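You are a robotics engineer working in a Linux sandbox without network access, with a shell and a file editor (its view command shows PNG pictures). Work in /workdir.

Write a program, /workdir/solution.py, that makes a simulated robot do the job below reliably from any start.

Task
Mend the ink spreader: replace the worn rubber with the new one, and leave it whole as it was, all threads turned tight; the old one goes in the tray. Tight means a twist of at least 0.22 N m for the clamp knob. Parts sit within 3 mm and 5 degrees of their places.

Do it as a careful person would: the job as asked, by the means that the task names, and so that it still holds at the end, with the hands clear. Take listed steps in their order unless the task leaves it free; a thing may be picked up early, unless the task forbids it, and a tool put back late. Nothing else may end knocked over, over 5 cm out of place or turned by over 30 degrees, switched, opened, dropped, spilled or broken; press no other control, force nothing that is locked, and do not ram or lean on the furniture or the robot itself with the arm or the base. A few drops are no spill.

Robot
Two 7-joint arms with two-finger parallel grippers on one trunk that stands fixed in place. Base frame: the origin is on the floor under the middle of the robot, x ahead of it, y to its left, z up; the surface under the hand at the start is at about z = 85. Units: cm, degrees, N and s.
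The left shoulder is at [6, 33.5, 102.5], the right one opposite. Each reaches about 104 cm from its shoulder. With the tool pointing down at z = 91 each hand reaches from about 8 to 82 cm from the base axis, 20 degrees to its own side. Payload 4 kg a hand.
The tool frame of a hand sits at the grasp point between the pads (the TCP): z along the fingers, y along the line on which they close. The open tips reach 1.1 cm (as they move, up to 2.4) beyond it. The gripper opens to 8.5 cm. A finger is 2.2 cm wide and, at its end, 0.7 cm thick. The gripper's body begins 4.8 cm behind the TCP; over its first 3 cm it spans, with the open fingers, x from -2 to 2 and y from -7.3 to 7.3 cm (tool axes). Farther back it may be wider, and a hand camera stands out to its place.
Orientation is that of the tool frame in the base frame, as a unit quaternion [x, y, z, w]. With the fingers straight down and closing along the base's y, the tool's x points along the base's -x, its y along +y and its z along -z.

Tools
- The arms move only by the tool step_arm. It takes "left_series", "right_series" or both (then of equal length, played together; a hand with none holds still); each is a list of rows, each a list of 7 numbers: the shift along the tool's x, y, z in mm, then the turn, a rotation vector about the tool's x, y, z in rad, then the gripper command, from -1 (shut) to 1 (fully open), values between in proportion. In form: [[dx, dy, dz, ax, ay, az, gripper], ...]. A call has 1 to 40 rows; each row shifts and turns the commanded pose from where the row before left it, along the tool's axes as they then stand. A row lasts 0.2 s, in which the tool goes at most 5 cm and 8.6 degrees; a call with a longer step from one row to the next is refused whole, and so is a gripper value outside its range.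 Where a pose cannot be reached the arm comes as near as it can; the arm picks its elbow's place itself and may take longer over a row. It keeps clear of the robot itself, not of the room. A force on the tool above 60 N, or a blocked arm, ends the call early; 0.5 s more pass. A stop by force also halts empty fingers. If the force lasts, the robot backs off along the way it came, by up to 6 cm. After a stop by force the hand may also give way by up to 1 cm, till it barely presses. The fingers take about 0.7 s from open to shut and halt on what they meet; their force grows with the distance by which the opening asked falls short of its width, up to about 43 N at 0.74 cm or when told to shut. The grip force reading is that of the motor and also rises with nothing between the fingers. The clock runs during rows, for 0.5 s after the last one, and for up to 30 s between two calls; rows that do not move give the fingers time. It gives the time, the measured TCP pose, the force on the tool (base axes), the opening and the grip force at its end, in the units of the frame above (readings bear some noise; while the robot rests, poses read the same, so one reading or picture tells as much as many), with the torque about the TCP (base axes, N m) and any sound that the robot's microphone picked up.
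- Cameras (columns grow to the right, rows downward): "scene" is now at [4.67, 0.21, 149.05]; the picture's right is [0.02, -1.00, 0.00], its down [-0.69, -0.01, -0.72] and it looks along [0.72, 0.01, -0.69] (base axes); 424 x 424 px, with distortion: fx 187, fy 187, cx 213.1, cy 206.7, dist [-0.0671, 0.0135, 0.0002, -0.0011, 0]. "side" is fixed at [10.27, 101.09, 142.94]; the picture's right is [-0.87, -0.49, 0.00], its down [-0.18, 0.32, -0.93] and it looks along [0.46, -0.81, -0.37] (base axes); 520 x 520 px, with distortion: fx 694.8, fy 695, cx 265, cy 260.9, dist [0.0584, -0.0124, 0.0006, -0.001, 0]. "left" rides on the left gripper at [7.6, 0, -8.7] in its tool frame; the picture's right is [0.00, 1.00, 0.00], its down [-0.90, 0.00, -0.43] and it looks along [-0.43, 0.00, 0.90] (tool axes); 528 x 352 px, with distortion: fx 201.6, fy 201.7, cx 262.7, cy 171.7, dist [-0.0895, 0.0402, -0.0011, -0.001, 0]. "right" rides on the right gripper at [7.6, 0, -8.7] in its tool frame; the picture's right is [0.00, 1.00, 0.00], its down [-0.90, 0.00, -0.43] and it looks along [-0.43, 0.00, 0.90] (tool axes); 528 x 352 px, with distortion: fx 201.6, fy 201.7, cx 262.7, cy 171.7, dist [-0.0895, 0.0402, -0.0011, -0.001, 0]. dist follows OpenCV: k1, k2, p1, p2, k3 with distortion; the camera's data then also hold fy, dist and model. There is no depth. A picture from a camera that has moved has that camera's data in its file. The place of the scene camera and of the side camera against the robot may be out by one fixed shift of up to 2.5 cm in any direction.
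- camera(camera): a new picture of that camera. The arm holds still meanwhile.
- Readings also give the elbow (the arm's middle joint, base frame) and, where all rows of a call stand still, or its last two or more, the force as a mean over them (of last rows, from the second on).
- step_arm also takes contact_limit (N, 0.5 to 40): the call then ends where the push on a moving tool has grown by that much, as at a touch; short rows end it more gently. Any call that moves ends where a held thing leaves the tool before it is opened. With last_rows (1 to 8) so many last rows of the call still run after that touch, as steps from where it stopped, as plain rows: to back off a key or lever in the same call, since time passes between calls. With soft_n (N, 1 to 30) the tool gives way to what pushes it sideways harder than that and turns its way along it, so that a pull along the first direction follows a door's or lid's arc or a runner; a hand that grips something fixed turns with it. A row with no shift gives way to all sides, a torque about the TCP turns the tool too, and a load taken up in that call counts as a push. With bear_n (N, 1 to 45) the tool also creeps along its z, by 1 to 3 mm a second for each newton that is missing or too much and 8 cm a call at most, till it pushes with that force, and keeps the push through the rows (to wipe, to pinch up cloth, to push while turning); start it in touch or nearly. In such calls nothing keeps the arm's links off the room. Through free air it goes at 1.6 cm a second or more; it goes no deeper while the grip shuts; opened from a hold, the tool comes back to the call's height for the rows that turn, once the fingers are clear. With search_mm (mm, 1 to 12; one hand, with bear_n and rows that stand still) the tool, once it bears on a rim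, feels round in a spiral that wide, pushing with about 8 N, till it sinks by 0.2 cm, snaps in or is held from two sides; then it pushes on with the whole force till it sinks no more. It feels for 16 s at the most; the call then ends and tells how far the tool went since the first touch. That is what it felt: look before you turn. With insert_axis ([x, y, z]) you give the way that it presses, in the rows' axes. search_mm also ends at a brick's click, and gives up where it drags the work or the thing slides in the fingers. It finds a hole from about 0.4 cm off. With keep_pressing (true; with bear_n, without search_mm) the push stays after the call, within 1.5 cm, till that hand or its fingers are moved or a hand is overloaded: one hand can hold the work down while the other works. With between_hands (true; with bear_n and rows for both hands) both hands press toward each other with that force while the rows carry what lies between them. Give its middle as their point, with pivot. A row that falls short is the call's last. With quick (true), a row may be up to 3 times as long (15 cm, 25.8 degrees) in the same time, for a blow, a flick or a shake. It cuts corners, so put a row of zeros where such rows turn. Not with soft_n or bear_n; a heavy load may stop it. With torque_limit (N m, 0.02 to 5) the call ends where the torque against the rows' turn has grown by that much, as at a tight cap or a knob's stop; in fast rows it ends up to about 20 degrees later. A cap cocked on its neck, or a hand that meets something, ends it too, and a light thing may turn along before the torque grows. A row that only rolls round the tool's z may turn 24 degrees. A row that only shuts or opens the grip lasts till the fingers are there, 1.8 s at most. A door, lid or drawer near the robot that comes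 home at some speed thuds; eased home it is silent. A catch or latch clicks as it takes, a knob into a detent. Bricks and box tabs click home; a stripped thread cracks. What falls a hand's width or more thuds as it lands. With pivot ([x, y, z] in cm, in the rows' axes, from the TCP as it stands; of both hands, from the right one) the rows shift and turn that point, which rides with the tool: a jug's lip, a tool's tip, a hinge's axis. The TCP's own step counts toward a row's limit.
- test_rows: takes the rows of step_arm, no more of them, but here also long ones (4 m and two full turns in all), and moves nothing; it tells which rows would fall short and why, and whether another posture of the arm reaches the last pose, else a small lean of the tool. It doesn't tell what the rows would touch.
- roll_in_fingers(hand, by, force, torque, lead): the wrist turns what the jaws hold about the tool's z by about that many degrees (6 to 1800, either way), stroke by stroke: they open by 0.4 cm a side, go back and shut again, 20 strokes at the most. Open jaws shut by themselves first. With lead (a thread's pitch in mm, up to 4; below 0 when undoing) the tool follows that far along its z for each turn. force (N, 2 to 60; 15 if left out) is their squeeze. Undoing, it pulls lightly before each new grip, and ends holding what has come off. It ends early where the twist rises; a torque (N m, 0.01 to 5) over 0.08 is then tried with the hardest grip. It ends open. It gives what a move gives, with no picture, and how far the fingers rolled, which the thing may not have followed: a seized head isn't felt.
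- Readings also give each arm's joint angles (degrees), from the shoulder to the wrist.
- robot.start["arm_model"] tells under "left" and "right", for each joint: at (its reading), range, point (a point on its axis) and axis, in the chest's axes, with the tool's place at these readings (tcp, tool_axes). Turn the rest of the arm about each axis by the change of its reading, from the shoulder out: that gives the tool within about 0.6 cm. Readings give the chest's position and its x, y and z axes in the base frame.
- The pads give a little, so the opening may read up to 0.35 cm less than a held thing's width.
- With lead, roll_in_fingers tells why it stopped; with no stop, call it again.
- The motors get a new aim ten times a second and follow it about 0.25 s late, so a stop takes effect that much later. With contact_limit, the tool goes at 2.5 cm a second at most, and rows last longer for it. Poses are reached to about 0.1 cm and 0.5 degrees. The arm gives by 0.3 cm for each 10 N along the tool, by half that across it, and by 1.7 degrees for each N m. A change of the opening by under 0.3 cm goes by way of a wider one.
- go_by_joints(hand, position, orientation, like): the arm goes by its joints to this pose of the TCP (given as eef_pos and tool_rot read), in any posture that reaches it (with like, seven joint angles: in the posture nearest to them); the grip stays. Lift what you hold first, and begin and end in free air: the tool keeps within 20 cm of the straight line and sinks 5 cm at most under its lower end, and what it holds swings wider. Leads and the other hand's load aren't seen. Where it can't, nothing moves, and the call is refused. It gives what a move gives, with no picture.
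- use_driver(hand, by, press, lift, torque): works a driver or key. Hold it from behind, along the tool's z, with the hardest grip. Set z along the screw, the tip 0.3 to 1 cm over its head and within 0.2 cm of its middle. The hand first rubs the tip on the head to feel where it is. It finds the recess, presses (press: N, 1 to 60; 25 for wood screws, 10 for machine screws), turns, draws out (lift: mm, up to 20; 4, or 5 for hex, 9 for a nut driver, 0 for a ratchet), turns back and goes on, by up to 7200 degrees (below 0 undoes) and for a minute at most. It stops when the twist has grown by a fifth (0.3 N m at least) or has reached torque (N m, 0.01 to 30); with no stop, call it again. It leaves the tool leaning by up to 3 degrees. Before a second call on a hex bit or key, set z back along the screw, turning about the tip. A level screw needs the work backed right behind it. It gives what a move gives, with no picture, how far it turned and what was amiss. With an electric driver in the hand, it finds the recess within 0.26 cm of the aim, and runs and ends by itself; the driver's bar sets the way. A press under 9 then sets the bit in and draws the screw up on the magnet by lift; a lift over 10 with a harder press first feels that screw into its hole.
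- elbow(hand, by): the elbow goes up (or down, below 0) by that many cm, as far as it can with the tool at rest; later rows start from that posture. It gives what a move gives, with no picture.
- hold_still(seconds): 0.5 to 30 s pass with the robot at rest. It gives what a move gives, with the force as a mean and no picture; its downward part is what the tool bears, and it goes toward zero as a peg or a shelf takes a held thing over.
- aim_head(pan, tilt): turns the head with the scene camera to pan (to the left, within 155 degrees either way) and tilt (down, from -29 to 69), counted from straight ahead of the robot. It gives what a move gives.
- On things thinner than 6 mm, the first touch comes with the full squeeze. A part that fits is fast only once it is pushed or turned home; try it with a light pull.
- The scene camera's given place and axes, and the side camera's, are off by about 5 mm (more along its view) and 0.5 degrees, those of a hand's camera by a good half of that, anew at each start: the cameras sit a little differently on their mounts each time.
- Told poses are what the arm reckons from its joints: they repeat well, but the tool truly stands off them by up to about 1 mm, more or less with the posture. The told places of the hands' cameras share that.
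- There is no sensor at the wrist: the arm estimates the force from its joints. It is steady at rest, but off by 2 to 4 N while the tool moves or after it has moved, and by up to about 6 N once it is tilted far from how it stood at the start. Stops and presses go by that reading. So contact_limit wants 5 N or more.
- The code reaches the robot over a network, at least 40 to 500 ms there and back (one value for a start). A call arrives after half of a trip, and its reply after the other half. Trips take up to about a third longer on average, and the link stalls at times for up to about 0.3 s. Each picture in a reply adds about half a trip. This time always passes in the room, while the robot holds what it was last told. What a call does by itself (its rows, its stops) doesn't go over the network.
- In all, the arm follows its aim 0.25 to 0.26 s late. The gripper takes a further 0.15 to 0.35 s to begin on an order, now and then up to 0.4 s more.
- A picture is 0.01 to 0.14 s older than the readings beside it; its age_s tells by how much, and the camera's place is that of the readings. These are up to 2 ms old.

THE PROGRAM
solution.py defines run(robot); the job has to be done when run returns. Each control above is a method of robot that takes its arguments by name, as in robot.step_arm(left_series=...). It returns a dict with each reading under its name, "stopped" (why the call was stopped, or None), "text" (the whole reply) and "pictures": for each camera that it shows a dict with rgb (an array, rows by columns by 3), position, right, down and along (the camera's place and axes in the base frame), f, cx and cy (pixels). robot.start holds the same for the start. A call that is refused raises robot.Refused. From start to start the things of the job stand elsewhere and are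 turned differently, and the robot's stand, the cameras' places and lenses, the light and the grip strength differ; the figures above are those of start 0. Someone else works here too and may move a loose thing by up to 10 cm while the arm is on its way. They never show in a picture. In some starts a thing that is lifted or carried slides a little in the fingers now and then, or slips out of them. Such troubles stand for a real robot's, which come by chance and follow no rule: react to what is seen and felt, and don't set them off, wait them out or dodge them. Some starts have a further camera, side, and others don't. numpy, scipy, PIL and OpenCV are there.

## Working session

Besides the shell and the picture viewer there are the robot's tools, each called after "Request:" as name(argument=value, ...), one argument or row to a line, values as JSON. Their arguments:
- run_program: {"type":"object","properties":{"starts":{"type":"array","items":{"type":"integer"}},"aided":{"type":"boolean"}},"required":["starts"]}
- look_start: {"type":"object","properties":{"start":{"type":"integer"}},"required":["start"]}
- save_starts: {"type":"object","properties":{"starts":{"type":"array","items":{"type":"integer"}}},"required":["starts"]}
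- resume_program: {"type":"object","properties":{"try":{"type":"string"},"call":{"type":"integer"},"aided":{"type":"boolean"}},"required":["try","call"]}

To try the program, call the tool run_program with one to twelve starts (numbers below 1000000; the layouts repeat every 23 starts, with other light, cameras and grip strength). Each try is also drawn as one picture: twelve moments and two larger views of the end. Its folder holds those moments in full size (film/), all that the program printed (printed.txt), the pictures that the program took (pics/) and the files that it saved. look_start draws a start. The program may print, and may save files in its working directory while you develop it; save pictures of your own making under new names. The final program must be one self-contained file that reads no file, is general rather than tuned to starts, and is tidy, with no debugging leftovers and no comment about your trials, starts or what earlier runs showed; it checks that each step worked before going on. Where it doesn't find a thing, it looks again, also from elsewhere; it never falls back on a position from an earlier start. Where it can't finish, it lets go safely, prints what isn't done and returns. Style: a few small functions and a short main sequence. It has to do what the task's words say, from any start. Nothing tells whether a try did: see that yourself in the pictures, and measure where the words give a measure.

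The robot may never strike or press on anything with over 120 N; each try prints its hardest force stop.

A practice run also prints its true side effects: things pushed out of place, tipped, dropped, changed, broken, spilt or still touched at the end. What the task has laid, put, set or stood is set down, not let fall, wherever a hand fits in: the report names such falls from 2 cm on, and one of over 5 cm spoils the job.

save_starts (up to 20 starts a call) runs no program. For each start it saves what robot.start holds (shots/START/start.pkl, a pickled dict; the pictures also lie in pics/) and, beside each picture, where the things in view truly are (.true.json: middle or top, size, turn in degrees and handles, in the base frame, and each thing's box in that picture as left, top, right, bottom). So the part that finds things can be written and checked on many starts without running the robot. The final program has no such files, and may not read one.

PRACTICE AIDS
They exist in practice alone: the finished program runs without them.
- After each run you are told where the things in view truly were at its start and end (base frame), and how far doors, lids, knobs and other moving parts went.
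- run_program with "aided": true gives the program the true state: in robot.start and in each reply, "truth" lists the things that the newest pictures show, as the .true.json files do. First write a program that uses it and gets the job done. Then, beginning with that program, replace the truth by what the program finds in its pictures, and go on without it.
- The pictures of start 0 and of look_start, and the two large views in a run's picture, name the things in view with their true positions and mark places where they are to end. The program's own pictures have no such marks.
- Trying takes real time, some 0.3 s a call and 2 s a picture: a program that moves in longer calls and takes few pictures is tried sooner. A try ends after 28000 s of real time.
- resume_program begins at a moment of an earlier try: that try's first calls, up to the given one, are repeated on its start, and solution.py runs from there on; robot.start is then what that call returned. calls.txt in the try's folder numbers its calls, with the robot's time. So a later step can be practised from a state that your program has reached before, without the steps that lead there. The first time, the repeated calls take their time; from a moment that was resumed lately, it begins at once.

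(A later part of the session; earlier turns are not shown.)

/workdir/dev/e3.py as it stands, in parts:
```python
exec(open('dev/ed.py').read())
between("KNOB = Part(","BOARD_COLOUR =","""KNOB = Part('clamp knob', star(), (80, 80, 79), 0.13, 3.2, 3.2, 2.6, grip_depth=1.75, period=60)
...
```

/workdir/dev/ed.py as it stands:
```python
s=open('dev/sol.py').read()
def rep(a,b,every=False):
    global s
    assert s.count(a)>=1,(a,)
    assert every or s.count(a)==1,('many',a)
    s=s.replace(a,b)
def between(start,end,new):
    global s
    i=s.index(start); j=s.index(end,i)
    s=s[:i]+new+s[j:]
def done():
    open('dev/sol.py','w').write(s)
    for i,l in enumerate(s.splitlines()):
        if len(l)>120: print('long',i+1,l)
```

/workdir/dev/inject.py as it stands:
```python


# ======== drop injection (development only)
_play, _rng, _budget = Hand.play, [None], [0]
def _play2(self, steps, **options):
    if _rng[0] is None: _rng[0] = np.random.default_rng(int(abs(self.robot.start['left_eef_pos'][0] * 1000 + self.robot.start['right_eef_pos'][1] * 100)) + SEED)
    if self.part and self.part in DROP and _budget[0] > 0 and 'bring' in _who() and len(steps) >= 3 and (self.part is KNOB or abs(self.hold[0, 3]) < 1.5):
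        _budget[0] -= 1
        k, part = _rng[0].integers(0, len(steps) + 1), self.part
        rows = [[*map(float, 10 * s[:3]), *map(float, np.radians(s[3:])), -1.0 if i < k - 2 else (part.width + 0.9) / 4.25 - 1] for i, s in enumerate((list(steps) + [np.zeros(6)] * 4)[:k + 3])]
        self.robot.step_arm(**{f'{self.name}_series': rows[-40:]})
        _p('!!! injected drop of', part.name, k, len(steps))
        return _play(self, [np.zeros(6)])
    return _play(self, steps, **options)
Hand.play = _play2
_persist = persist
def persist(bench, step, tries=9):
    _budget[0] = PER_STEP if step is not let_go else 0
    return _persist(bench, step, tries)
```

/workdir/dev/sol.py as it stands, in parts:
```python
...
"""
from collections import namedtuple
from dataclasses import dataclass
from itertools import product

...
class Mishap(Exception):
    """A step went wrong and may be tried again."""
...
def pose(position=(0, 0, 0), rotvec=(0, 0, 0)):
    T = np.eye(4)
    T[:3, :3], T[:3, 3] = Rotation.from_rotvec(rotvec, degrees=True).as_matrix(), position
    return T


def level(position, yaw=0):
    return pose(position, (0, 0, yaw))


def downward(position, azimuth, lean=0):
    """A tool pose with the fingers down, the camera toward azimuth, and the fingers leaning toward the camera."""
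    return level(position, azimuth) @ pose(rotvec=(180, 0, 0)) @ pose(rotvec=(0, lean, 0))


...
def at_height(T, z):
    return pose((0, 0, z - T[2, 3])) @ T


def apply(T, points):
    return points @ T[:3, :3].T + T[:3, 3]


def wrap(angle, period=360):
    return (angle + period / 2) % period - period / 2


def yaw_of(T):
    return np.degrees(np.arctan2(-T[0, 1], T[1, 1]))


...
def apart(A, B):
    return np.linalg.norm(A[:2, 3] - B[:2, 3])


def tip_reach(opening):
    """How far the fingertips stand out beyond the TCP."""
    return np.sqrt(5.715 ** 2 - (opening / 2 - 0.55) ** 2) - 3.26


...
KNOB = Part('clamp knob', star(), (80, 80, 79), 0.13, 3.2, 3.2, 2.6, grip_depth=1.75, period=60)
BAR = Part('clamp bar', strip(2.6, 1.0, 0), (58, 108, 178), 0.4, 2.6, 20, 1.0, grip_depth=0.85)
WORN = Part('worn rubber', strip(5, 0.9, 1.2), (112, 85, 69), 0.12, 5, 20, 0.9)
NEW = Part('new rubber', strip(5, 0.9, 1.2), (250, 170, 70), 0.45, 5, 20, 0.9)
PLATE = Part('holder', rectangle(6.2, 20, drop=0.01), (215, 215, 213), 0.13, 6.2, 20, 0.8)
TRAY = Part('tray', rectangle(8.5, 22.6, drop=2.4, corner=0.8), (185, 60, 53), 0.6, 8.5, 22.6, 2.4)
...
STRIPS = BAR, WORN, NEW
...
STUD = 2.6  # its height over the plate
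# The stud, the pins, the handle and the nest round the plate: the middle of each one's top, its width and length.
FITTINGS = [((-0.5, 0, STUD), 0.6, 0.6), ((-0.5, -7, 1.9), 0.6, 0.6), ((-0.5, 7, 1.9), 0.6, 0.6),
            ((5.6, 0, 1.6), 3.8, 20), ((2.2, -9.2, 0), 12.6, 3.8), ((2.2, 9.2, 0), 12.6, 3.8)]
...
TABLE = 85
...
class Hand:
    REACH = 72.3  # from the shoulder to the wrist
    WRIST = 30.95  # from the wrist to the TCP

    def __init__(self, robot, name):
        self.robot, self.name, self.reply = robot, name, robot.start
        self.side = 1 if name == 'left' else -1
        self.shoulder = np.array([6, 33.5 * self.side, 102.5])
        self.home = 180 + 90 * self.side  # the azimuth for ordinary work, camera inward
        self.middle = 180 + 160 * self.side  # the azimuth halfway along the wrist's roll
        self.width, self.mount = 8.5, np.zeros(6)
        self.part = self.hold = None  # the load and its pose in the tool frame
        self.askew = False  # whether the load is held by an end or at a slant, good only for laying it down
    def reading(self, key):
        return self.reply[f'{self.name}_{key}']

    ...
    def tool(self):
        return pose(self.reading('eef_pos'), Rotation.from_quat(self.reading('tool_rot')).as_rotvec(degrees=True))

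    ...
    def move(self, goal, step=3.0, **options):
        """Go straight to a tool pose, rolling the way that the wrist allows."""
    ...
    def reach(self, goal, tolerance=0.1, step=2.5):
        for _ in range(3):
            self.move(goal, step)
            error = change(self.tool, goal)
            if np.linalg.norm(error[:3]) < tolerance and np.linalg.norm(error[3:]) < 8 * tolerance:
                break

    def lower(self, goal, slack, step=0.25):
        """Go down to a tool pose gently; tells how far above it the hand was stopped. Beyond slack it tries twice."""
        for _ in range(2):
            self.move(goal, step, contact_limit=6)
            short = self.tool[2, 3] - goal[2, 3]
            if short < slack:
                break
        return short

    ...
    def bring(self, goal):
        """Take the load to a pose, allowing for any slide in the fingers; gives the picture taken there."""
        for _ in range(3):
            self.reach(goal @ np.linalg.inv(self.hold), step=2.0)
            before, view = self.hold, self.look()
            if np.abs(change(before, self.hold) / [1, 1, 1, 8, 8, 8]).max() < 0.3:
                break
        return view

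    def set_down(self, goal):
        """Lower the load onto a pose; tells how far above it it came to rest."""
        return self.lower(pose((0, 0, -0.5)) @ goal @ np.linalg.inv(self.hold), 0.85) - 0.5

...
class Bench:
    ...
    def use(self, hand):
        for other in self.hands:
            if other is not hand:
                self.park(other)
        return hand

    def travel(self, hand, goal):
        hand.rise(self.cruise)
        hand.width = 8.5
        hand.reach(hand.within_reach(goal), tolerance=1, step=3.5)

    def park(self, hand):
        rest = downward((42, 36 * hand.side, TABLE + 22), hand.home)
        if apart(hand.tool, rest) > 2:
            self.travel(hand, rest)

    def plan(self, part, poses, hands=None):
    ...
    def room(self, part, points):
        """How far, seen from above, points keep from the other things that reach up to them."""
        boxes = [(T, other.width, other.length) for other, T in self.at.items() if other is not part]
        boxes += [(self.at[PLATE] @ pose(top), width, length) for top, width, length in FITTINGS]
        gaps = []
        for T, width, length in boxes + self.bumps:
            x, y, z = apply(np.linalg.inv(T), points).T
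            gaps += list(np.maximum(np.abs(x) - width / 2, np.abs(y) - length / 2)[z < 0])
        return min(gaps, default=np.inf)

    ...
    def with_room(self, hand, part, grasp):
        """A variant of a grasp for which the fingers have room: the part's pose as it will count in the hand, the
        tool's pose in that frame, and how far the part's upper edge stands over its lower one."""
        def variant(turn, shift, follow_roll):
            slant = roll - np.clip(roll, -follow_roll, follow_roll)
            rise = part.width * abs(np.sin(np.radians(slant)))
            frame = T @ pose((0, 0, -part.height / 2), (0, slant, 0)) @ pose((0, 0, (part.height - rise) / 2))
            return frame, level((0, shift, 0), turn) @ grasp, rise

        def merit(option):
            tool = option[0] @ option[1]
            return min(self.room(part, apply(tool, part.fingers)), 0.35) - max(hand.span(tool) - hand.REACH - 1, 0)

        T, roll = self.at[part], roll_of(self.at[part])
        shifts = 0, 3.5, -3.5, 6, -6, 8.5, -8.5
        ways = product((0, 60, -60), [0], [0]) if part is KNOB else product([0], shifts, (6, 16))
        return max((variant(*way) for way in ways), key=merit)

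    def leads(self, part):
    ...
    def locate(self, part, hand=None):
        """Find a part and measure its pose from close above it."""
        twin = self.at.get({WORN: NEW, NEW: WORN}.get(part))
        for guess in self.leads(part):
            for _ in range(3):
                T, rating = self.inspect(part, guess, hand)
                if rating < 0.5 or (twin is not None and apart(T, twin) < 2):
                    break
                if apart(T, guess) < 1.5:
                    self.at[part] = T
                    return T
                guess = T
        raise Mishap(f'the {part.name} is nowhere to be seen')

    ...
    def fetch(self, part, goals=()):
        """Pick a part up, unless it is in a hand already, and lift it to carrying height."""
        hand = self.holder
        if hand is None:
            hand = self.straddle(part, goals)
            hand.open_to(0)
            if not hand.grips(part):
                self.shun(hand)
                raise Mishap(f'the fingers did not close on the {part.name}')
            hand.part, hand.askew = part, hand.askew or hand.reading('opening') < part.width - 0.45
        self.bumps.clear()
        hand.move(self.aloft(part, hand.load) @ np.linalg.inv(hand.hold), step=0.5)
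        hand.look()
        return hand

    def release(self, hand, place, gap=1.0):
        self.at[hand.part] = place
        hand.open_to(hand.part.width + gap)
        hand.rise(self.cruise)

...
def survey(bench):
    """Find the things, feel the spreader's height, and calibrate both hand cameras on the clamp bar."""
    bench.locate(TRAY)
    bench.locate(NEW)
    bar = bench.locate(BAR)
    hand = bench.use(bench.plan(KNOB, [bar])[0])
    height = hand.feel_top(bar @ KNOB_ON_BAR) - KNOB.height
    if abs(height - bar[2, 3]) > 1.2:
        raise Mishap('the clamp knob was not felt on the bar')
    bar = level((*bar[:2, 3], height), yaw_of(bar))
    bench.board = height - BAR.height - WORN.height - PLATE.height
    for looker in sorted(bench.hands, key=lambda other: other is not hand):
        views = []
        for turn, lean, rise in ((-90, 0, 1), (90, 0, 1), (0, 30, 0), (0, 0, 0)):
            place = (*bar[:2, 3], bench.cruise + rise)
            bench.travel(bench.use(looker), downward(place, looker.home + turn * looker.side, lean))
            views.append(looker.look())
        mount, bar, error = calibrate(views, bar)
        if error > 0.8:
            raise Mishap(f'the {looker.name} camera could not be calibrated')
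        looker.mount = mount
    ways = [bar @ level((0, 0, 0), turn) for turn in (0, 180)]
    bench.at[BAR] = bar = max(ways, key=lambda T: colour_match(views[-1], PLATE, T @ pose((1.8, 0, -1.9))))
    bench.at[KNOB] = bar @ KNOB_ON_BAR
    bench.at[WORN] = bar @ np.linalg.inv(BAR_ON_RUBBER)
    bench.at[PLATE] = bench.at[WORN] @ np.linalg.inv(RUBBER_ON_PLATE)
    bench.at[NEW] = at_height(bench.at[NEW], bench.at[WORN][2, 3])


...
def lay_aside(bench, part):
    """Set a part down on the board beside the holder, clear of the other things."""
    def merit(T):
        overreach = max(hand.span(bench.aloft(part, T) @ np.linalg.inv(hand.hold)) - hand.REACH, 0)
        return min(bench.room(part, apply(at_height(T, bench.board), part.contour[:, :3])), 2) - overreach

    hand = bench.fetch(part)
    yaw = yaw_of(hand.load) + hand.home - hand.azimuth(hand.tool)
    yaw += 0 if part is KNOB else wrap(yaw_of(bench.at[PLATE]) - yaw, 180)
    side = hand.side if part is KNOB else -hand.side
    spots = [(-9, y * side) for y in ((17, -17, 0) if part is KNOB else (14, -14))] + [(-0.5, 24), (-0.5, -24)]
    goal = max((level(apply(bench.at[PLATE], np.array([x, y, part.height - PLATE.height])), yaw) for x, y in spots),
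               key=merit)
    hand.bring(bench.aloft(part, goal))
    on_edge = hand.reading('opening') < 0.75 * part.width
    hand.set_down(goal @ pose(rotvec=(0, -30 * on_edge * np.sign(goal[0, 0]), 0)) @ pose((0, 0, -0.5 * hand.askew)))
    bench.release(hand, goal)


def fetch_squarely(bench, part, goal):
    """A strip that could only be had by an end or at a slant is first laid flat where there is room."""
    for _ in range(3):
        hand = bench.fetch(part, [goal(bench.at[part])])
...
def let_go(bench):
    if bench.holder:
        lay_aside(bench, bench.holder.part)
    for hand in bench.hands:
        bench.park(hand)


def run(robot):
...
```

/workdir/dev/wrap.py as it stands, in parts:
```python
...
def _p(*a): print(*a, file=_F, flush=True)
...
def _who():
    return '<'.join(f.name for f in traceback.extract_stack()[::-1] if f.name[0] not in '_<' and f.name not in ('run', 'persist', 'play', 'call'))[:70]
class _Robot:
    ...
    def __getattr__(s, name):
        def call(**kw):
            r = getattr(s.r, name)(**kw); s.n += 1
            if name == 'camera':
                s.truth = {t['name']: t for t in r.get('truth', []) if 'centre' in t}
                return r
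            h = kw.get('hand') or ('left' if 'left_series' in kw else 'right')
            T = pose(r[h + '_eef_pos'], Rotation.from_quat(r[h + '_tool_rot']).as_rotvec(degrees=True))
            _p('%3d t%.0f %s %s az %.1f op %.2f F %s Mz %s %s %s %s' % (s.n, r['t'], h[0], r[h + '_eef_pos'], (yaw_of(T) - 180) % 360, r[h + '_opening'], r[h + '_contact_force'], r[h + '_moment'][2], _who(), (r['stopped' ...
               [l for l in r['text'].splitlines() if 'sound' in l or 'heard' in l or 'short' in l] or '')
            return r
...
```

```bash
cd /workdir; cat > dev/e4.py <<'E'
exec(open('dev/ed.py').read())
rep("from collections import namedtuple\n","from collections import namedtuple\nfrom contextlib import suppress\n")
between("# The stud, the pins, the handle","PITCH =","""# What may be in the fingers' way, as boxes: the middle of the top in the part's frame, the width and the length.
# The holder has a stud, two pins and a handle, and stands in a nest; the tray has four walls.
BOXES = {part: [((0, 0, 0), part.width, part.length)] for part in (KNOB, *STRIPS, PLATE)}
BOXES[PLATE] += [((-0.5, 0, STUD), 0.6, 0.6), ((-0.5, -7, 1.9), 0.6, 0.6), ((-0.5, 7, 1.9), 0.6, 0.6),
                 ((5.6, 0, 1.6), 3.8, 20), ((2.2, -9.2, 0), 12.6, 3.8), ((2.2, 9.2, 0), 12.6, 3.8)]
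BOXES[TRAY] = [box for s in (-1, 1) for box in (((4.1 * s, 0, 0), 0.4, 22.6), ((0, 11.1 * s, 0), 8.5, 0.4))]
""")
rep("""    WRIST = 30.95  # from the wrist to the TCP
""","""    WRIST = 30.95  # from the wrist to the TCP
    POSTURE = [-20, 20, 0, 75, 0, 85, 105]  # joint angles at rest, from which no joint runs into its end at work
""")
rep("""    def lower(self, goal, slack, step=0.25):""","""    def untwist(self, tool):
        \"\"\"Change to the plain posture, if the arm is in another.\"\"\"
        if np.abs(np.subtract(self.reading('joint angles'), self.POSTURE)).max() > 80:
            with suppress(self.robot.Refused):
                self.reply = self.robot.go_by_joints(hand=self.name, position=tool[:3, 3].tolist(), like=self.POSTURE,
                                                     orientation=Rotation.from_matrix(tool[:3, :3]).as_quat().tolist())

    def lower(self, goal, slack, step=0.25):""")
rep("self.reach(goal @ np.linalg.inv(self.hold), step=2.0)","self.reach(goal @ np.linalg.inv(self.hold), step=1.3)")
rep("""        return self.lower(pose((0, 0, -0.5)) @ goal""","""        if apart(self.load, goal) > 1.5:
            raise Mishap(f'the {self.name} hand could not take the {self.part.name} all the way')
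        return self.lower(pose((0, 0, -0.5)) @ goal""")
rep("""        rest = downward((42, 36 * hand.side, TABLE + 22), hand.home)
        if apart(hand.tool, rest) > 2:
            self.travel(hand, rest)
""","""        rest = downward((46, 45 * hand.side, TABLE + 20), hand.home)
        if apart(hand.tool, rest) > 2:
            self.travel(hand, rest)
        hand.untwist(rest)
""")
rep("""        boxes = [(T, other.width, other.length) for other, T in self.at.items() if other is not part]
        boxes += [(self.at[PLATE] @ pose(top), width, length) for top, width, length in FITTINGS]
""","""        boxes = [(T @ pose(top), width, length) for other, T in self.at.items() if other is not part
                 for top, width, length in BOXES[other]]
""")
rep("""        tool's pose in that frame, and how far the part's upper edge stands over its lower one.\"\"\"""","""        tool's pose in that frame, and how far the part's upper edge stands over its lower one. Where a strip
        leaves no room at all, it is pushed to another place.\"\"\"""")
rep("""        return max((variant(*way) for way in ways), key=merit)
""","""        best = max((variant(*way) for way in ways), key=merit)
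        if part in STRIPS and self.room(part, apply(best[0] @ best[1], part.fingers)) < 0:
            self.shove(hand, part, grasp)
            raise Mishap(f'there was no room for the fingers beside the {part.name}')
        return best

    def shove(self, hand, part, grasp):
        \"\"\"Push a strip along its length with the shut fingers, so that an end comes free of what it lies against.\"\"\"
        def merit(way):
            tip = apply(T, np.array([[x, way * y, -0.6] for x in (-0.7, 0.7) for y in (-13.5, -12, -11)]))
            return min(self.room(part, tip), 0.3) + 0.01 * apart(T @ pose((0, 7 * way, 0)), self.at[PLATE])

        self.bumps.clear()
        T = self.at[part]
        way = max((1, -1), key=merit)
        place = apply(T, np.array([0, -10 * way, 0]))
        height = max(place[2], self.board + 0.8) + part.grip_depth - 0.55 + tip_reach(0) - tip_reach(part.width)
        start, end = (level((*place[:2], height), yaw_of(T)) @ pose((0, y * way, 0)) @ grasp for y in (-2.2, 6))
        self.use(hand).width = 0.3
        hand.reach(at_height(start, self.cruise), tolerance=0.3)
        if hand.lower(start, 0.3) < 0.4:
            hand.move(pose(hand.tool[:3, 3] - start[:3, 3]) @ end, step=0.4, contact_limit=6)
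            self.at[part] = T @ pose((0, way * max(apart(hand.tool, start) - 1.1, 0), 0))
""")
rep("""                if rating < 0.5 or (twin is not None and apart(T, twin) < 2):
""","""                if rating < 0.5 or apart(T, self.at.get(PLATE, T)) > 38 or (twin is not None and apart(T, twin) < 2):
""")
rep("""            hand.part, hand.askew = part, hand.askew or hand.reading('opening') < part.width - 0.45
        self.bumps.clear()
""","""            hand.part, hand.askew = part, hand.askew or hand.reading('opening') < part.width - 0.45
            self.bumps.clear()
""")
rep("""    bench.locate(TRAY)
""","""    for hand in bench.hands:
        bench.park(hand)
    bench.locate(TRAY)
""")
rep("""    bench.release(hand, goal)


def fetch_squarely""","""    bench.release(hand, goal)
    if apart(bench.locate(part, hand), goal) > 5:
        raise Mishap(f'the {part.name} did not stay where it was laid')


def fetch_squarely""")
done()
E
python dev/e4.py
python - <<'E'
s=open('dev/wrap.py').read()
s=s.replace("""_p('%3d t%.0f %s %s az %.1f op %.2f F %s Mz %s %s %s %s' % (s.n, r['t'], h[0], r[h + '_eef_pos'], (yaw_of(T) - 180) % 360, r[h + '_opening'], r[h + '_contact_force'], r[h + '_moment'][2], _who(), (r['stopped'] or '')[:90], r.get('fingers rolled', '')),
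               [l for l in r['text'].splitlines() if 'sound' in l or 'heard' in l or 'short' in l] or '')""",
"""_p('%3d t%.0f %s %s az %.0f op %.2f F %s J %s %s %s %s' % (s.n, r['t'], h[0], r[h + '_eef_pos'], (yaw_of(T) - 180) % 360, r[h + '_opening'], np.round(r[h + '_contact_force']).astype(int).tolist(), [round(r[h + '_joint angles'][i]) for i in (0, 1, 2, 6)], _who(), (r['stopped'] or '')[:90], r.get('fingers rolled', '')),
               [l.replace('hand out of reach, approached as far as the arm can', 'SHORT') for l in r['text'].splitlines() if 'sound' in l or 'heard' in l or 'short' in l] or '')""")
open('dev/wrap.py','w').write(s)
E
cat > dev/ev.sh <<'E'
#!/bin/bash
# usage: ev.sh run  (events only)
grep -E "^!!!|=> |SHORT|shove|untwist" runs/$1/trace.txt | sed -e 's/F \[[^]]*\]//' -e 's/move<//' | cut -c1-${2:-150}
E
chmod +x dev/ev.sh
cat dev/sol.py dev/wrap.py dev/inject.py > solution.py; cat >> solution.py <<'E'
SEED, DROP, PER_STEP = 1, (BAR, WORN, NEW), 1
STEPS = STEPS[:-1]
E
python -c "import solution"; rm -f trace.txt
```

```text
(no output)
```

Request:
run_program(
  starts=[12,16,10,11],
  aided=true,
)

```text
start 12: the program ran to its end; ended at 789 s after 299 calls; force stops 0; side effects: none; picture: runs/020_start12/film.png
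truly, at the start (base frame, cm): new rubber middle [72.0, -13.0, 87.4], turned -90.0 degrees; clamp bar middle [62.0, 11.0, 88.4], turned -90.0 degrees; clamp knob middle [62.0, 11.0, 90.2], turned -90.0 degrees; worn rubber middle [60.8, 11.0, 87.4], turned -90.0 degrees; tray top [73.5, 35.0, 86.6], turned -90.0 degrees; spreader holder middle [64.7, 11.0, 87.9], turned -90.0 degrees; spreader parts board middle [65.0, 11.0, 86.0], turned -90.0 degrees
truly, at the end (base frame, cm): new rubber middle [60.8, 11.0, 87.4], turned -90.0 degrees; clamp bar middle [62.0, 11.0, 88.4], turned -90.0 degrees; clamp knob middle [53.3, 27.9, 87.5], turned 89.0 degrees; worn rubber middle [73.4, 35.0, 87.0], turned -89.0 degrees; tray top [73.5, 35.0, 86.6], turned -90.0 degrees; front panel of the first station middle [42.7, -58.2, 85.0], its own corners [[38.8, -42.5, 85.0], [38.4, -72.5, 85.0], [49.0, -74.9, 85.0], [50.2, -43.1, 85.0]], 100% lying open; middle panel of the first station middle [58.9, -59.7, 85.0], its own corners [[55.0, -44.2, 85.0], [54.7, -74.0, 85.0], [65.1, -76.0, 85.0], [66.4, -45.0, 85.0]], 100% lying open; small squeegee middle [53.7, 67.0, 88.4], turned -90.0 degrees; tray middle [73.5, 35.0, 87.4], turned -90.0 degrees; first near wing screw middle [18.8, -59.6, 87.5], turned to 0.0 degrees (shut 0.0, open 180.0); first near register stop middle [19.2, -59.6, 84.3], slid to 0.0 (shut -4.0, open 4.0); back panel of the first station middle [74.6, -60.2, 85.0], its own corners [[70.6, -44.8, 85.0], [70.3, -74.4, 85.0], [80.8, -76.1, 85.0], [81.7, -45.7, 85.0]], 100% lying open; sample screen middle [72.5, 67.0, 86.3], turned -90.0 degrees; spreader holder middle [64.6, 10.9, 87.9], turned -90.0 degrees; spreader parts board middle [65.0, 11.0,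 86.0], turned -90.0 degrees
truly, parts that move: first near register stop slides from -40 (shut) to 40 (open) mm: 0 at the start, 0 to 0 on the way, 0 at the end; first near wing screw turns from 0 (shut) to 180 (open) degrees: 0 at the start, 0 to 0 on the way, 0 at the end
Trouble: the clamp bar slipped out of the fingers.
Trouble: there was no room for the fingers beside the clamp bar.
Trouble: there was no room for the fingers beside the clamp bar.
Trouble: the worn rubber slipped out of the fingers.
Trouble: the new rubber slipped out of the fingers.
Trouble: the clamp bar slipped out of the fingers.
The spreader is mended.

start 16: the program ran to its end; ended at 727 s after 261 calls; force stops 0; side effects: none; picture: runs/020_start16/film.png
truly, at the start (base frame, cm): new rubber middle [72.0, -13.0, 87.4], turned -90.0 degrees; clamp bar middle [62.0, 11.0, 88.4], turned -90.0 degrees; clamp knob middle [62.0, 11.0, 90.2], turned -90.0 degrees; worn rubber middle [60.8, 11.0, 87.4], turned -90.0 degrees; tray top [73.5, 35.0, 86.6], turned -90.0 degrees; spreader holder middle [64.7, 11.0, 87.9], turned -90.0 degrees; spreader parts board middle [65.0, 11.0, 86.0], turned -90.0 degrees
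truly, at the end (base frame, cm): new rubber middle [60.8, 10.9, 87.4], turned -90.0 degrees; clamp bar middle [62.0, 10.9, 88.4], turned -90.0 degrees; clamp knob middle [53.5, 27.9, 87.5], turned 90.0 degrees; worn rubber middle [73.6, 35.0, 87.0], turned -90.0 degrees; tray top [73.5, 35.0, 86.6], turned -90.0 degrees; front panel of the first station middle [42.7, -58.2, 85.0], its own corners [[38.8, -42.5, 85.0], [38.4, -72.5, 85.0], [49.0, -74.9, 85.0], [50.2, -43.1, 85.0]], 100% lying open; middle panel of the first station middle [58.9, -59.7, 85.0], its own corners [[55.0, -44.2, 85.0], [54.7, -74.0, 85.0], [65.1, -76.0, 85.0], [66.4, -45.0, 85.0]], 100% lying open; small squeegee middle [53.7, 67.0, 88.4], turned -90.0 degrees; tray middle [73.5, 35.0, 87.4], turned -90.0 degrees; first near wing screw middle [18.8, -59.6, 87.5], turned to 0.0 degrees (shut 0.0, open 180.0); first near register stop middle [19.2, -59.6, 84.3], slid to 0.0 (shut -4.0, open 4.0); back panel of the first station middle [74.6, -60.2, 85.0], its own corners [[70.6, -44.8, 85.0], [70.3, -74.4, 85.0], [80.8, -76.1, 85.0], [81.7, -45.7, 85.0]], 100% lying open; sample screen middle [72.5, 67.0, 86.3], turned -90.0 degrees; spreader holder middle [64.7, 11.0, 87.9], turned -90.0 degrees; spreader parts board middle [65.0, 11.0, 86.0], turned -90.0 degrees
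truly, parts that move: first near wing screw turns from 0 (shut) to 180 (open) degrees: 0 at the start, 0 to 0 on the way, 0 at the end; first near register stop slides from -40 (shut) to 40 (open) mm: 0 at the start, 0 to 0 on the way, 0 at the end
Trouble: the clamp bar slipped out of the fingers.
Trouble: the worn rubber slipped out of the fingers.
Trouble: the new rubber slipped out of the fingers.
Trouble: the clamp bar slipped out of the fingers.
Trouble: the clamp bar slipped out of the fingers.
The spreader is mended.

start 10: the program ran to its end; ended at 741 s after 275 calls; force stops 0; side effects: none; picture: runs/020_start10/film.png
truly, at the start (base frame, cm): new rubber middle [72.0, -28.0, 87.4], turned -90.0 degrees; clamp bar middle [62.0, -4.0, 88.4], turned -90.0 degrees; clamp knob middle [62.0, -4.0, 90.2], turned -90.0 degrees; worn rubber middle [60.8, -4.0, 87.4], turned -90.0 degrees; tray top [73.5, 20.0, 86.6], turned -90.0 degrees; spreader holder middle [64.7, -4.0, 87.9], turned -90.0 degrees; tray middle [73.5, 20.0, 87.4], turned -90.0 degrees; spreader parts board middle [65.0, -4.0, 86.0], turned -90.0 degrees; small squeegee middle [53.7, 52.0, 88.4], turned -90.0 degrees
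truly, at the end (base frame, cm): new rubber middle [60.7, -4.0, 87.4], turned -90.0 degrees; clamp bar middle [61.9, -4.1, 88.4], turned -90.0 degrees; clamp knob middle [53.5, -21.2, 87.5], turned -90.0 degrees; worn rubber middle [73.6, 19.9, 87.0], turned -90.0 degrees; tray top [73.5, 20.0, 86.6], turned -90.0 degrees; small squeegee middle [53.7, 52.0, 88.4], turned -90.0 degrees; sample screen middle [72.5, 52.0, 86.3], turned -90.0 degrees; front panel of the first station middle [42.7, -73.2, 85.0], its own corners [[38.8, -57.4, 85.0], [38.4, -87.5, 85.0], [49.0, -89.9, 85.0], [50.2, -58.0, 85.0]], 100% lying open; middle panel of the first station middle [59.0, -74.7, 85.0], its own corners [[55.0, -59.1, 85.0], [54.7, -89.0, 85.0], [65.1, -91.0, 85.0], [66.4, -60.0, 85.0]], 100% lying open; tray middle [73.5, 20.0, 87.4], turned -90.0 degrees
Trouble: the clamp bar slipped out of the fingers.
Trouble: the worn rubber slipped out of the fingers.
Trouble: the worn rubber slipped out of the fingers.
Trouble: the worn rubber slipped out of the fingers.
Trouble: the new rubber slipped out of the fingers.
Trouble: the clamp bar slipped out of the fingers.
The spreader is mended.

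start 11: the program ran to its end; ended at 852 s after 309 calls; force stops 0; side effects: none; picture: runs/020_start11/film.png
truly, at the start (base frame, cm): new rubber middle [72.0, -18.0, 87.4], turned -90.0 degrees; clamp bar middle [62.0, 6.0, 88.4], turned -90.0 degrees; clamp knob middle [62.0, 6.0, 90.2], turned -90.0 degrees; worn rubber middle [60.8, 6.0, 87.4], turned -90.0 degrees; tray top [73.5, 30.0, 86.6], turned -90.0 degrees; spreader holder middle [64.7, 6.0, 87.9], turned -90.0 degrees; spreader parts board middle [65.0, 6.0, 86.0], turned -90.0 degrees; tray middle [73.5, 30.0, 87.4], turned -90.0 degrees
truly, at the end (base frame, cm): new rubber middle [60.7, 6.0, 87.4], turned -90.0 degrees; clamp bar middle [61.9, 6.0, 88.4], turned -90.0 degrees; clamp knob middle [53.5, 23.0, 87.5], turned 89.0 degrees; worn rubber middle [73.7, 30.0, 87.0], turned -90.0 degrees; tray top [73.6, 30.0, 86.6], turned -90.0 degrees; small squeegee middle [53.7, 62.0, 88.4], turned -90.0 degrees; front panel of the first station middle [42.7, -63.2, 85.0], its own corners [[38.8, -47.5, 85.0], [38.4, -77.5, 85.0], [49.0, -79.9, 85.0], [50.2, -48.1, 85.0]], 100% lying open; middle panel of the first station middle [58.9, -64.7, 85.0], its own corners [[55.0, -49.2, 85.0], [54.7, -79.0, 85.0], [65.1, -81.0, 85.0], [66.4, -50.0, 85.0]], 100% lying open; tray middle [73.6, 30.0, 87.4], turned -90.0 degrees; sample screen middle [72.5, 62.0, 86.3], turned -90.0 degrees; first near wing screw middle [18.8, -64.6, 87.5], turned to 0.0 degrees (shut 0.0, open 180.0); first near register stop middle [19.2, -64.6, 84.3], slid to 0.0 (shut -4.0, open 4.0); back panel of the first station middle [74.6, -65.2, 85.0], its own corners [[70.6, -49.8, 85.0],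 [70.3, -79.4, 85.0], [80.8, -81.1, 85.0], [81.7, -50.7, 85.0]], 100% lying open
truly, parts that move: first near wing screw turns from 0 (shut) to 180 (open) degrees: 0 at the start, 0 to 0 on the way, 0 at the end; first near register stop slides from -40 (shut) to 40 (open) mm: 0 at the start, 0 to 0 on the way, 0 at the end
Trouble: the clamp bar slipped out of the fingers.
Trouble: there was no room for the fingers beside the clamp bar.
Trouble: there was no room for the fingers beside the clamp bar.
Trouble: the worn rubber slipped out of the fingers.
Trouble: the new rubber slipped out of the fingers.
Trouble: the new rubber slipped out of the fingers.
Trouble: the clamp bar slipped out of the fingers.
The spreader is mended.
```

```bash
cd /workdir; cp dev/sol.py dev/sol_v3.py; for r in 10 11 12 16; do echo "--- $r"; grep -E "^!!!|SHORT|untwist" -B1 runs/020_start$r/trace.txt | grep -v "^--" | grep -vE "^ +(=>|search|fit|best)" | sed -e 's/F \[[^]]*\]//' -e 's/move<//' -e 's/| T.*//' | cut -c1-170; done | head -90
```

```text
--- 10
 73 t362 r [55.51, 6.67, 93.13] az 90 op 3.48  J [32, 52, -20, 44] reach<bring<lay_aside   
!!! injected drop of clamp bar 7 13
 74 t364 r [55.51, 6.73, 93.18] az 90 op 0.00  J [32, 52, -20, 44] reach<bring<lay_aside   
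!!! Trouble: the clamp bar slipped out of the fingers.
111 t433 l [64.55, 11.69, 92.8] az 270 op 5.97  J [7, 52, -34, 56] reach<bring<scrap_worn_rubber   
!!! injected drop of worn rubber 10 18
112 t435 l [64.54, 11.64, 92.76] az 270 op 0.00  J [7, 52, -34, 56] reach<bring<scrap_worn_rubber   
!!! Trouble: the worn rubber slipped out of the fingers.
130 t482 l [63.49, 7.69, 92.84] az 270 op 0.00  J [12, 53, -33, 54] fetch<fetch_squarely<scrap_worn_rubber stopped in row 5 (left hand): the held thing left the tool; the
!!! Trouble: the worn rubber slipped out of the fingers.
148 t525 l [63.46, 7.71, 92.74] az 268 op 0.00  J [11, 53, -33, 55] fetch<lay_aside<fetch_squarely<scrap_worn_rubber stopped in row 1 (left hand): the held thing left the
!!! Trouble: the worn rubber slipped out of the fingers.
208 t636 r [69.36, -22.29, 92.75] az 90 op 5.97  J [4, 53, -18, 73] reach<bring<seat   
!!! injected drop of new rubber 2 21
209 t638 r [69.37, -22.3, 92.76] az 90 op 0.00  J [4, 53, -18, 74] reach<bring<seat   
!!! Trouble: the new rubber slipped out of the fingers.
250 t701 l [62.05, -4.09, 93.11] az 270 op 3.48  J [26, 60, -30, 48] reach<bring<seat   
!!! injected drop of clamp bar 10 13
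251 t703 l [62.03, -4.14, 93.12] az 270 op 0.00  J [27, 61, -30, 48] reach<bring<seat   
!!! Trouble: the clamp bar slipped out of the fingers.
!!! The spreader is mended.
--- 11
 70 t340 l [59.96, 2.68, 93.02] az 270 op 3.48  J [21, 50, -22, 52] reach<bring<lay_aside   
!!! injected drop of clamp bar 0 13
 71 t342 l [60.0, 2.72, 93.0] az 270 op 0.00  J [21, 50, -22, 52] reach<bring<lay_aside   
!!! Trouble: the clamp bar slipped out of the fingers.
 87 t407 l [59.94, 16.14, 91.05] az 270 op 0.21  J [5, 44, -24, 60] shove<with_room<straddle<fetch<lay_aside stopped in row 5 (left hand): the force on the tool changed b
!!! Trouble: there was no room for the fingers beside the clamp bar.
 97 t446 l [59.98, 14.43, 91.03] az 270 op 0.27  J [7, 44, -24, 59] shove<with_room<straddle<fetch<lay_aside stopped in row 8 (left hand): the force on the tool changed b
!!! Trouble: there was no room for the fingers beside the clamp bar.
134 t520 l [63.29, 16.88, 92.79] az 270 op 5.97  J [7, 46, -19, 66] reach<bring<scrap_worn_rubber   
!!! injected drop of worn rubber 6 18
135 t522 l [63.33, 16.92, 92.83] az 270 op 0.00  J [7, 46, -19, 66] reach<bring<scrap_worn_rubber   
!!! Trouble: the worn rubber slipped out of the fingers.
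202 t642 r [67.73, -8.97, 92.77] az 90 op 5.97  J [22, 56, 3, 69] reach<bring<seat   
!!! injected drop of new rubber 5 21
203 t644 r [67.73, -8.98, 92.75] az 90 op 0.00  J [22, 56, 3, 69] reach<bring<seat   
!!! Trouble: the new rubber slipped out of the fingers.
221 t693 r [70.03, -13.95, 92.82] az 88 op 0.00  J [18, 57, 4, 73] fetch<fetch_squarely<seat stopped in row 6 (right hand): the held thing left the tool; the commanded po
!!! Trouble: the new rubber slipped out of the fingers.
281 t801 r [56.01, -3.67, 93.03] az 94 op 3.48  J [30, 42, -1, 64] reach<bring<seat   
!!! injected drop of clamp bar 1 13
282 t802 r [56.01, -3.68, 93.05] az 94 op 0.00  J [30, 42, -1, 64] reach<bring<seat   
!!! Trouble: the clamp bar slipped out of the fingers.
!!! The spreader is mended.
--- 12
  1 t7 l [45.99, 45.02, 105.14] az 270 op 8.51  J [-162, -22, -124, 128] reach<travel<park<survey   
  2 t14 l [46.03, 45.03, 105.02] az 270 op 8.51  J [-22, 16, -7, 105] untwist<park<survey   
 73 t342 l [59.36, 6.73, 93.15] az 270 op 3.49  J [16, 46, -22, 54] reach<bring<lay_aside   
!!! injected drop of clamp bar 1 13
 74 t343 l [59.36, 6.76, 93.02] az 270 op 0.00  J [16, 46, -22, 54] reach<bring<lay_aside   
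!!! Trouble: the clamp bar slipped out of the fingers.
 90 t406 l [59.91, 22.06, 91.28] az 271 op 0.00  J [-14, 42, -30, 78] shove<with_room<straddle<fetch<lay_aside stopped in row 6 (left hand): the force on the tool changed
!!! Trouble: there was no room for the fingers beside the clamp bar.
100 t446 l [60.15, 14.2, 91.37] az 271 op 0.19  J [-4, 43, -28, 70] shove<with_room<straddle<fetch<lay_aside   
!!! Trouble: there was no room for the fingers beside the clamp bar.
138 t518 l [63.88, 23.11, 92.88] az 270 op 5.95  J [2, 44, -17, 72] reach<bring<scrap_worn_rubber   
!!! injected drop of worn rubber 7 18
139 t519 l [63.82, 23.16, 92.9] az 270 op 0.00  J [1, 44, -17, 73] reach<bring<scrap_worn_rubber   
!!! Trouble: the worn rubber slipped out of the fingers.
206 t630 r [65.44, 0.51, 92.89] az 90 op 5.95  J [27, 58, -3, 62] reach<bring<seat   
!!! injected drop of new rubber 9 21
207 t631 r [65.45, 0.53, 92.98] az 90 op 0.00  J [27, 58, -1, 62] reach<bring<seat   
!!! Trouble: the new rubber slipped out of the fingers.
274 t759 l [61.94, 10.95, 93.11] az 270 op 3.49  J [11, 47, -23, 59] reach<bring<seat   
!!! injected drop of clamp bar 12 14
275 t760 l [61.93, 10.94, 93.12] az 270 op 0.00  J [11, 47, -23, 59] reach<bring<seat   
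!!! Trouble: the clamp bar slipped out of the fingers.
!!! The spreader is mended.
--- 16
  1 t3 l [45.97, 45.02, 104.93] az 270 op 8.52  J [116, -26, 112, 84] reach<travel<park<survey   
  2 t10 l [45.97, 44.95, 105.01] az 270 op 8.52  J [-21, 15, -6, 105] untwist<park<survey   
 71 t355 l [59.46, 6.67, 93.22] az 270 op 3.48  J [16, 46, -22, 54] reach<bring<lay_aside   
!!! injected drop of clamp bar 1 13
 72 t356 l [59.49, 6.66, 93.23] az 270 op 0.00  J [16, 46, -22, 54] reach<bring<lay_aside   
!!! Trouble: the clamp bar slipped out of the fingers.
114 t465 l [62.78, 19.33, 92.86] az 270 op 5.95  J [3, 45, -21, 67] reach<bring<scrap_worn_rubber   
!!! injected drop of worn rubber 4 18
115 t467 l [62.82, 19.32, 92.85] az 270 op 0.00  J [3, 45, -21, 67] reach<bring<scrap_worn_rubber   
!!! Trouble: the worn rubber slipped out of the fingers.
182 t596 r [70.55, -9.91, 93.02] az 90 op 5.95  J [12, 59, -18, 69] reach<bring<seat   
!!! injected drop of new rubber 0 21
183 t597 r [70.53, -9.84, 93.07] az 90 op 0.00  J [12, 59, -18, 69] reach<bring<seat   
!!! Trouble: the new rubber slipped out of the fingers.
222 t666 l [54.04, -3.07, 93.31] az 270 op 0.65  J [27, 47, -22, 43] fetch<fetch_squarely<seat   
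!!! Trouble: the clamp bar slipped out of the fingers.
237 t688 l [57.23, 2.27, 93.18] az 270 op 3.48  J [21, 46, -22, 49] reach<bring<seat   
!!! injected drop of clamp bar 2 13
238 t689 l [57.22, 2.27, 93.18] az 270 op 0.00  J [21, 46, -22, 49] reach<bring<seat   
```

```bash
cd /workdir; t(){ awk -v a=$2 -v b=$3 '{ if ($1 ~ /^[0-9]+$/) n=$1; if (n>=a && n<=b) print }' runs/$1/trace.txt | sed -e "s/| T.*\($4 [^a-z]*\).*/| \1/" -e 's/J \[[^]]*\]//' -e 's/move<//' -e 's/view_from<inspect<locate<//' -e 's/stopped in row/STOP/' | cut -c1-160; }; t 020_start10 119 148 worn | grep -v "travel"; echo; t 020_start11 211 221 new | grep -v travel; echo; t 020_start16 212 224 bar | grep -v travel
```

```text
119 PIC scrap_worn_rubber  | worn [63.5, 7.7, 88.7] -1.0/12 
      best_fit worn rubber [63.36 8.00 88.09 | -2.7 t11 r-10] 0.4
      sweep worn rubber [63.45 7.66 89.17 | -0.6 t12 r8] 0.95
      => worn rubber [63.45 7.66 89.17 | -0.6 t12 r8] 0.95
121 PIC scrap_worn_rubber  | worn [63.5, 7.7, 88.7] -1.0/12 
      search worn rubber [63.44 7.63 89.17 | -0.6 t12 r8] 0.95
      => worn rubber [63.44 7.63 89.17 | -0.6 t12 r8] 0.95
123 PIC straddle<fetch<fetch_squarely<scrap_worn_rubb  | worn [63.5, 7.7, 88.7] -1.0/12 
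      search worn rubber [63.44 7.63 89.17 | -0.6 t12 r8] 0.97
      => worn rubber [63.44 7.63 89.17 | -0.6 t12 r8] 0.97
124 t471 l [63.2, 8.08, 95.5] az 270 op 6.29 F [-1, 0, 0]  reach<straddle<fetch<fetch_squarely<scrap_worn_rubber   
125 t474 l [63.18, 8.12, 91.91] az 271 op 6.29 F [2, 0, 0]  lower<straddle<fetch<fetch_squarely<scrap_worn_rubber   
126 PIC straddle<fetch<fetch_squarely<scrap_worn_rubber  | worn [63.5, 7.7, 88.7] -1.0/12 
      fit worn rubber [63.44 7.68 89.17 | -0.5 t12 r8] [0.98 0.91]
127 t476 l [63.17, 8.07, 91.8] az 270 op 6.29 F [1, 0, 1]  reach<straddle<fetch<fetch_squarely<scrap_worn_rubber   
128 t477 l [63.27, 7.94, 90.38] az 270 op 6.29 F [0, -1, 0]  lower<straddle<fetch<fetch_squarely<scrap_worn_rubber   
129 t479 l [63.29, 7.92, 90.38] az 270 op 4.99 F [1, 0, 0]  open_to<fetch<fetch_squarely<scrap_worn_rubber   
130 t482 l [63.49, 7.69, 92.84] az 270 op 0.00 F [0, 0, -1]  fetch<fetch_squarely<scrap_worn_rubber STOP 5 (left hand): the held thing left the tool; the comman
!!! Trouble: the worn rubber slipped out of the fingers.
131 t483 l [63.45, 7.69, 95.54] az 269 op 0.00 F [1, 0, -1]  rise<tidy_hands   
133 PIC scrap_worn_rubber  | worn [63.6, 7.7, 88.7] -2.0/13 
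      search worn rubber [63.89 7.10 87.10 | -0.2 t0 r0] 0.46
135 PIC scrap_worn_rubber  | worn [63.6, 7.7, 88.7] -2.0/13 
137 PIC scrap_worn_rubber  | worn [63.6, 7.7, 88.7] -2.0/13 
      best_fit worn rubber [63.52 7.63 89.17 | -1.8 t13 r9] 0.96
      sweep worn rubber [63.52 7.63 89.17 | -1.8 t13 r9] 0.96
      => worn rubber [63.52 7.63 89.17 | -1.8 t13 r9] 0.96
139 PIC straddle<fetch<fetch_squarely<scrap_worn_rubb  | worn [63.6, 7.7, 88.7] -2.0/13 
      search worn rubber [63.53 7.61 89.18 | -1.8 t13 r9] 0.96
      => worn rubber [63.53 7.61 89.18 | -1.8 t13 r9] 0.96
140 t515 l [63.17, 8.03, 95.46] az 269 op 6.29 F [2, 0, 0]  reach<straddle<fetch<fetch_squarely<scrap_worn_rubber   
141 t518 l [63.38, 8.11, 91.87] az 269 op 6.29 F [0, 1, 1]  lower<straddle<fetch<fetch_squarely<scrap_worn_rubber   
142 PIC straddle<fetch<fetch_squarely<scrap_worn_rubber  | worn [63.6, 7.7, 88.7] -2.0/13 
      fit worn rubber [63.50 7.67 89.16 | -1.8 t13 r9] [0.98 0.93]
143 t519 l [63.28, 8.12, 91.92] az 270 op 6.29 F [1, 1, -1]  reach<straddle<fetch<fetch_squarely<scrap_worn_rubber   
144 t521 l [63.34, 7.86, 90.29] az 269 op 6.29 F [-1, 1, -1]  lower<straddle<fetch<fetch_squarely<scrap_worn_rubber   
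145 t522 l [63.36, 7.87, 90.41] az 269 op 4.99 F [-1, 1, -1]  open_to<fetch<fetch_squarely<scrap_worn_rubber   
146 t524 l [63.44, 7.68, 92.76] az 268 op 4.99 F [1, -1, -2]  fetch<fetch_squarely<scrap_worn_rubber   
147 PIC fetch<fetch_squarely<scrap_worn_rubber load [63.44 7.69 91.49 | -1.7 t0 r0] hold [-0.02, 0.0, -1.27, 0.24, 0.12, 90.12] | worn [63.4, 7.9, 88.6] -2.0/12
148 t525 l [63.46, 7.71, 92.74] az 268 op 0.00 F [1, 0, 0]  fetch<lay_aside<fetch_squarely<scrap_worn_rubber STOP 1 (left hand): the held thing left the tool; t
!!! Trouble: the worn rubber slipped out of the fingers.

212 PIC straddle<fetch<fetch_squarely<seat  | new [70.0, -13.8, 88.4] -1.0/5 
214 PIC straddle<fetch<fetch_squarely<seat  | new [70.0, -13.8, 88.4] -1.0/5 
      best_fit new rubber [70.03 -13.94 88.86 | -1.5 t5 r-0] 1.0
      sweep new rubber [70.03 -13.94 88.86 | -1.5 t5 r-0] 1.0
      => new rubber [70.03 -13.94 88.86 | -1.5 t5 r-0] 1.00
215 t683 r [69.94, -14.16, 95.46] az 88 op 6.33 F [0, 0, 0]  reach<straddle<fetch<fetch_squarely<seat   
216 t686 r [70.06, -14.13, 91.45] az 88 op 6.33 F [-1, -1, 0]  lower<straddle<fetch<fetch_squarely<seat   
217 PIC straddle<fetch<fetch_squarely<seat  | new [70.0, -13.8, 88.4] -1.0/5 
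      fit new rubber [70.02 -13.94 88.86 | -1.6 t5 r-0] [1. 1.]
218 t687 r [69.96, -14.2, 91.49] az 89 op 6.33 F [0, 0, 0]  reach<straddle<fetch<fetch_squarely<seat   
219 t689 r [70.04, -14.08, 90.19] az 89 op 6.33 F [-2, 1, 1]  lower<straddle<fetch<fetch_squarely<seat   
220 t691 r [70.04, -14.09, 90.2] az 89 op 5.01 F [-1, 1, 1]  open_to<fetch<fetch_squarely<seat   
221 t693 r [70.03, -13.95, 92.82] az 88 op 0.00 F [-1, 2, 1]  fetch<fetch_squarely<seat STOP 6 (right hand): the held thing left the tool; the commanded pose is
!!! Trouble: the new rubber slipped out of the fingers.

213 PIC seat  | bar [54.1, -2.9, 86.7] 0.0/0 
      search new rubber [60.81 10.83 87.93 | 0.5 t0 r0] 0.93
      => new rubber [60.81 10.83 87.93 | 0.5 t0 r0] 0.93
215 PIC straddle<fetch<fetch_squarely<seat  | bar [54.1, -2.9, 86.7] 0.0/0 
      search clamp bar [54.11 -3.05 87.24 | -0.0 t0 r-0] 1.0
      => clamp bar [54.11 -3.05 87.24 | -0.0 t0 r-0] 1.00
216 t655 l [54.15, -3.12, 95.53] az 270 op 3.91 F [1, 0, 0]  reach<straddle<fetch<fetch_squarely<seat   
217 t658 l [54.06, -2.94, 90.1] az 270 op 3.91 F [0, 0, 2]  lower<straddle<fetch<fetch_squarely<seat   
218 PIC straddle<fetch<fetch_squarely<seat  | bar [54.1, -2.9, 86.7] 0.0/0 
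      fit clamp bar [54.09 -3.07 87.24 | 0.0 t0 r-0] [1. 1.]
219 t659 l [54.07, -3.11, 90.17] az 270 op 3.91 F [0, 3, 0]  reach<straddle<fetch<fetch_squarely<seat   
220 t661 l [54.09, -3.05, 88.76] az 270 op 3.91 F [0, 1, 1]  lower<straddle<fetch<fetch_squarely<seat   
221 t663 l [54.1, -3.05, 88.79] az 270 op 2.59 F [0, 1, 0]  open_to<fetch<fetch_squarely<seat   
222 t666 l [54.04, -3.07, 93.31] az 270 op 0.65 F [0, 1, -1]  fetch<fetch_squarely<seat   
!!! Trouble: the clamp bar slipped out of the fingers.
223 t666 l [54.06, -3.03, 93.22] az 270 op 0.00 F [0, 0, 0]  rise<tidy_hands STOP 1 (left hand): the held thing left the tool; the commanded pose is now the   
```

```bash
cd /workdir; cat dev/sol.py dev/wrap.py dev/inject.py > solution.py; cat >> solution.py <<'E'
SEED, DROP, PER_STEP = 1, (KNOB,), 3
STEPS = (STEPS[0], STEPS[1], ('start', start_knob))
E
python -c "import solution"; rm -f trace.txt
```

```text
(no output)
```

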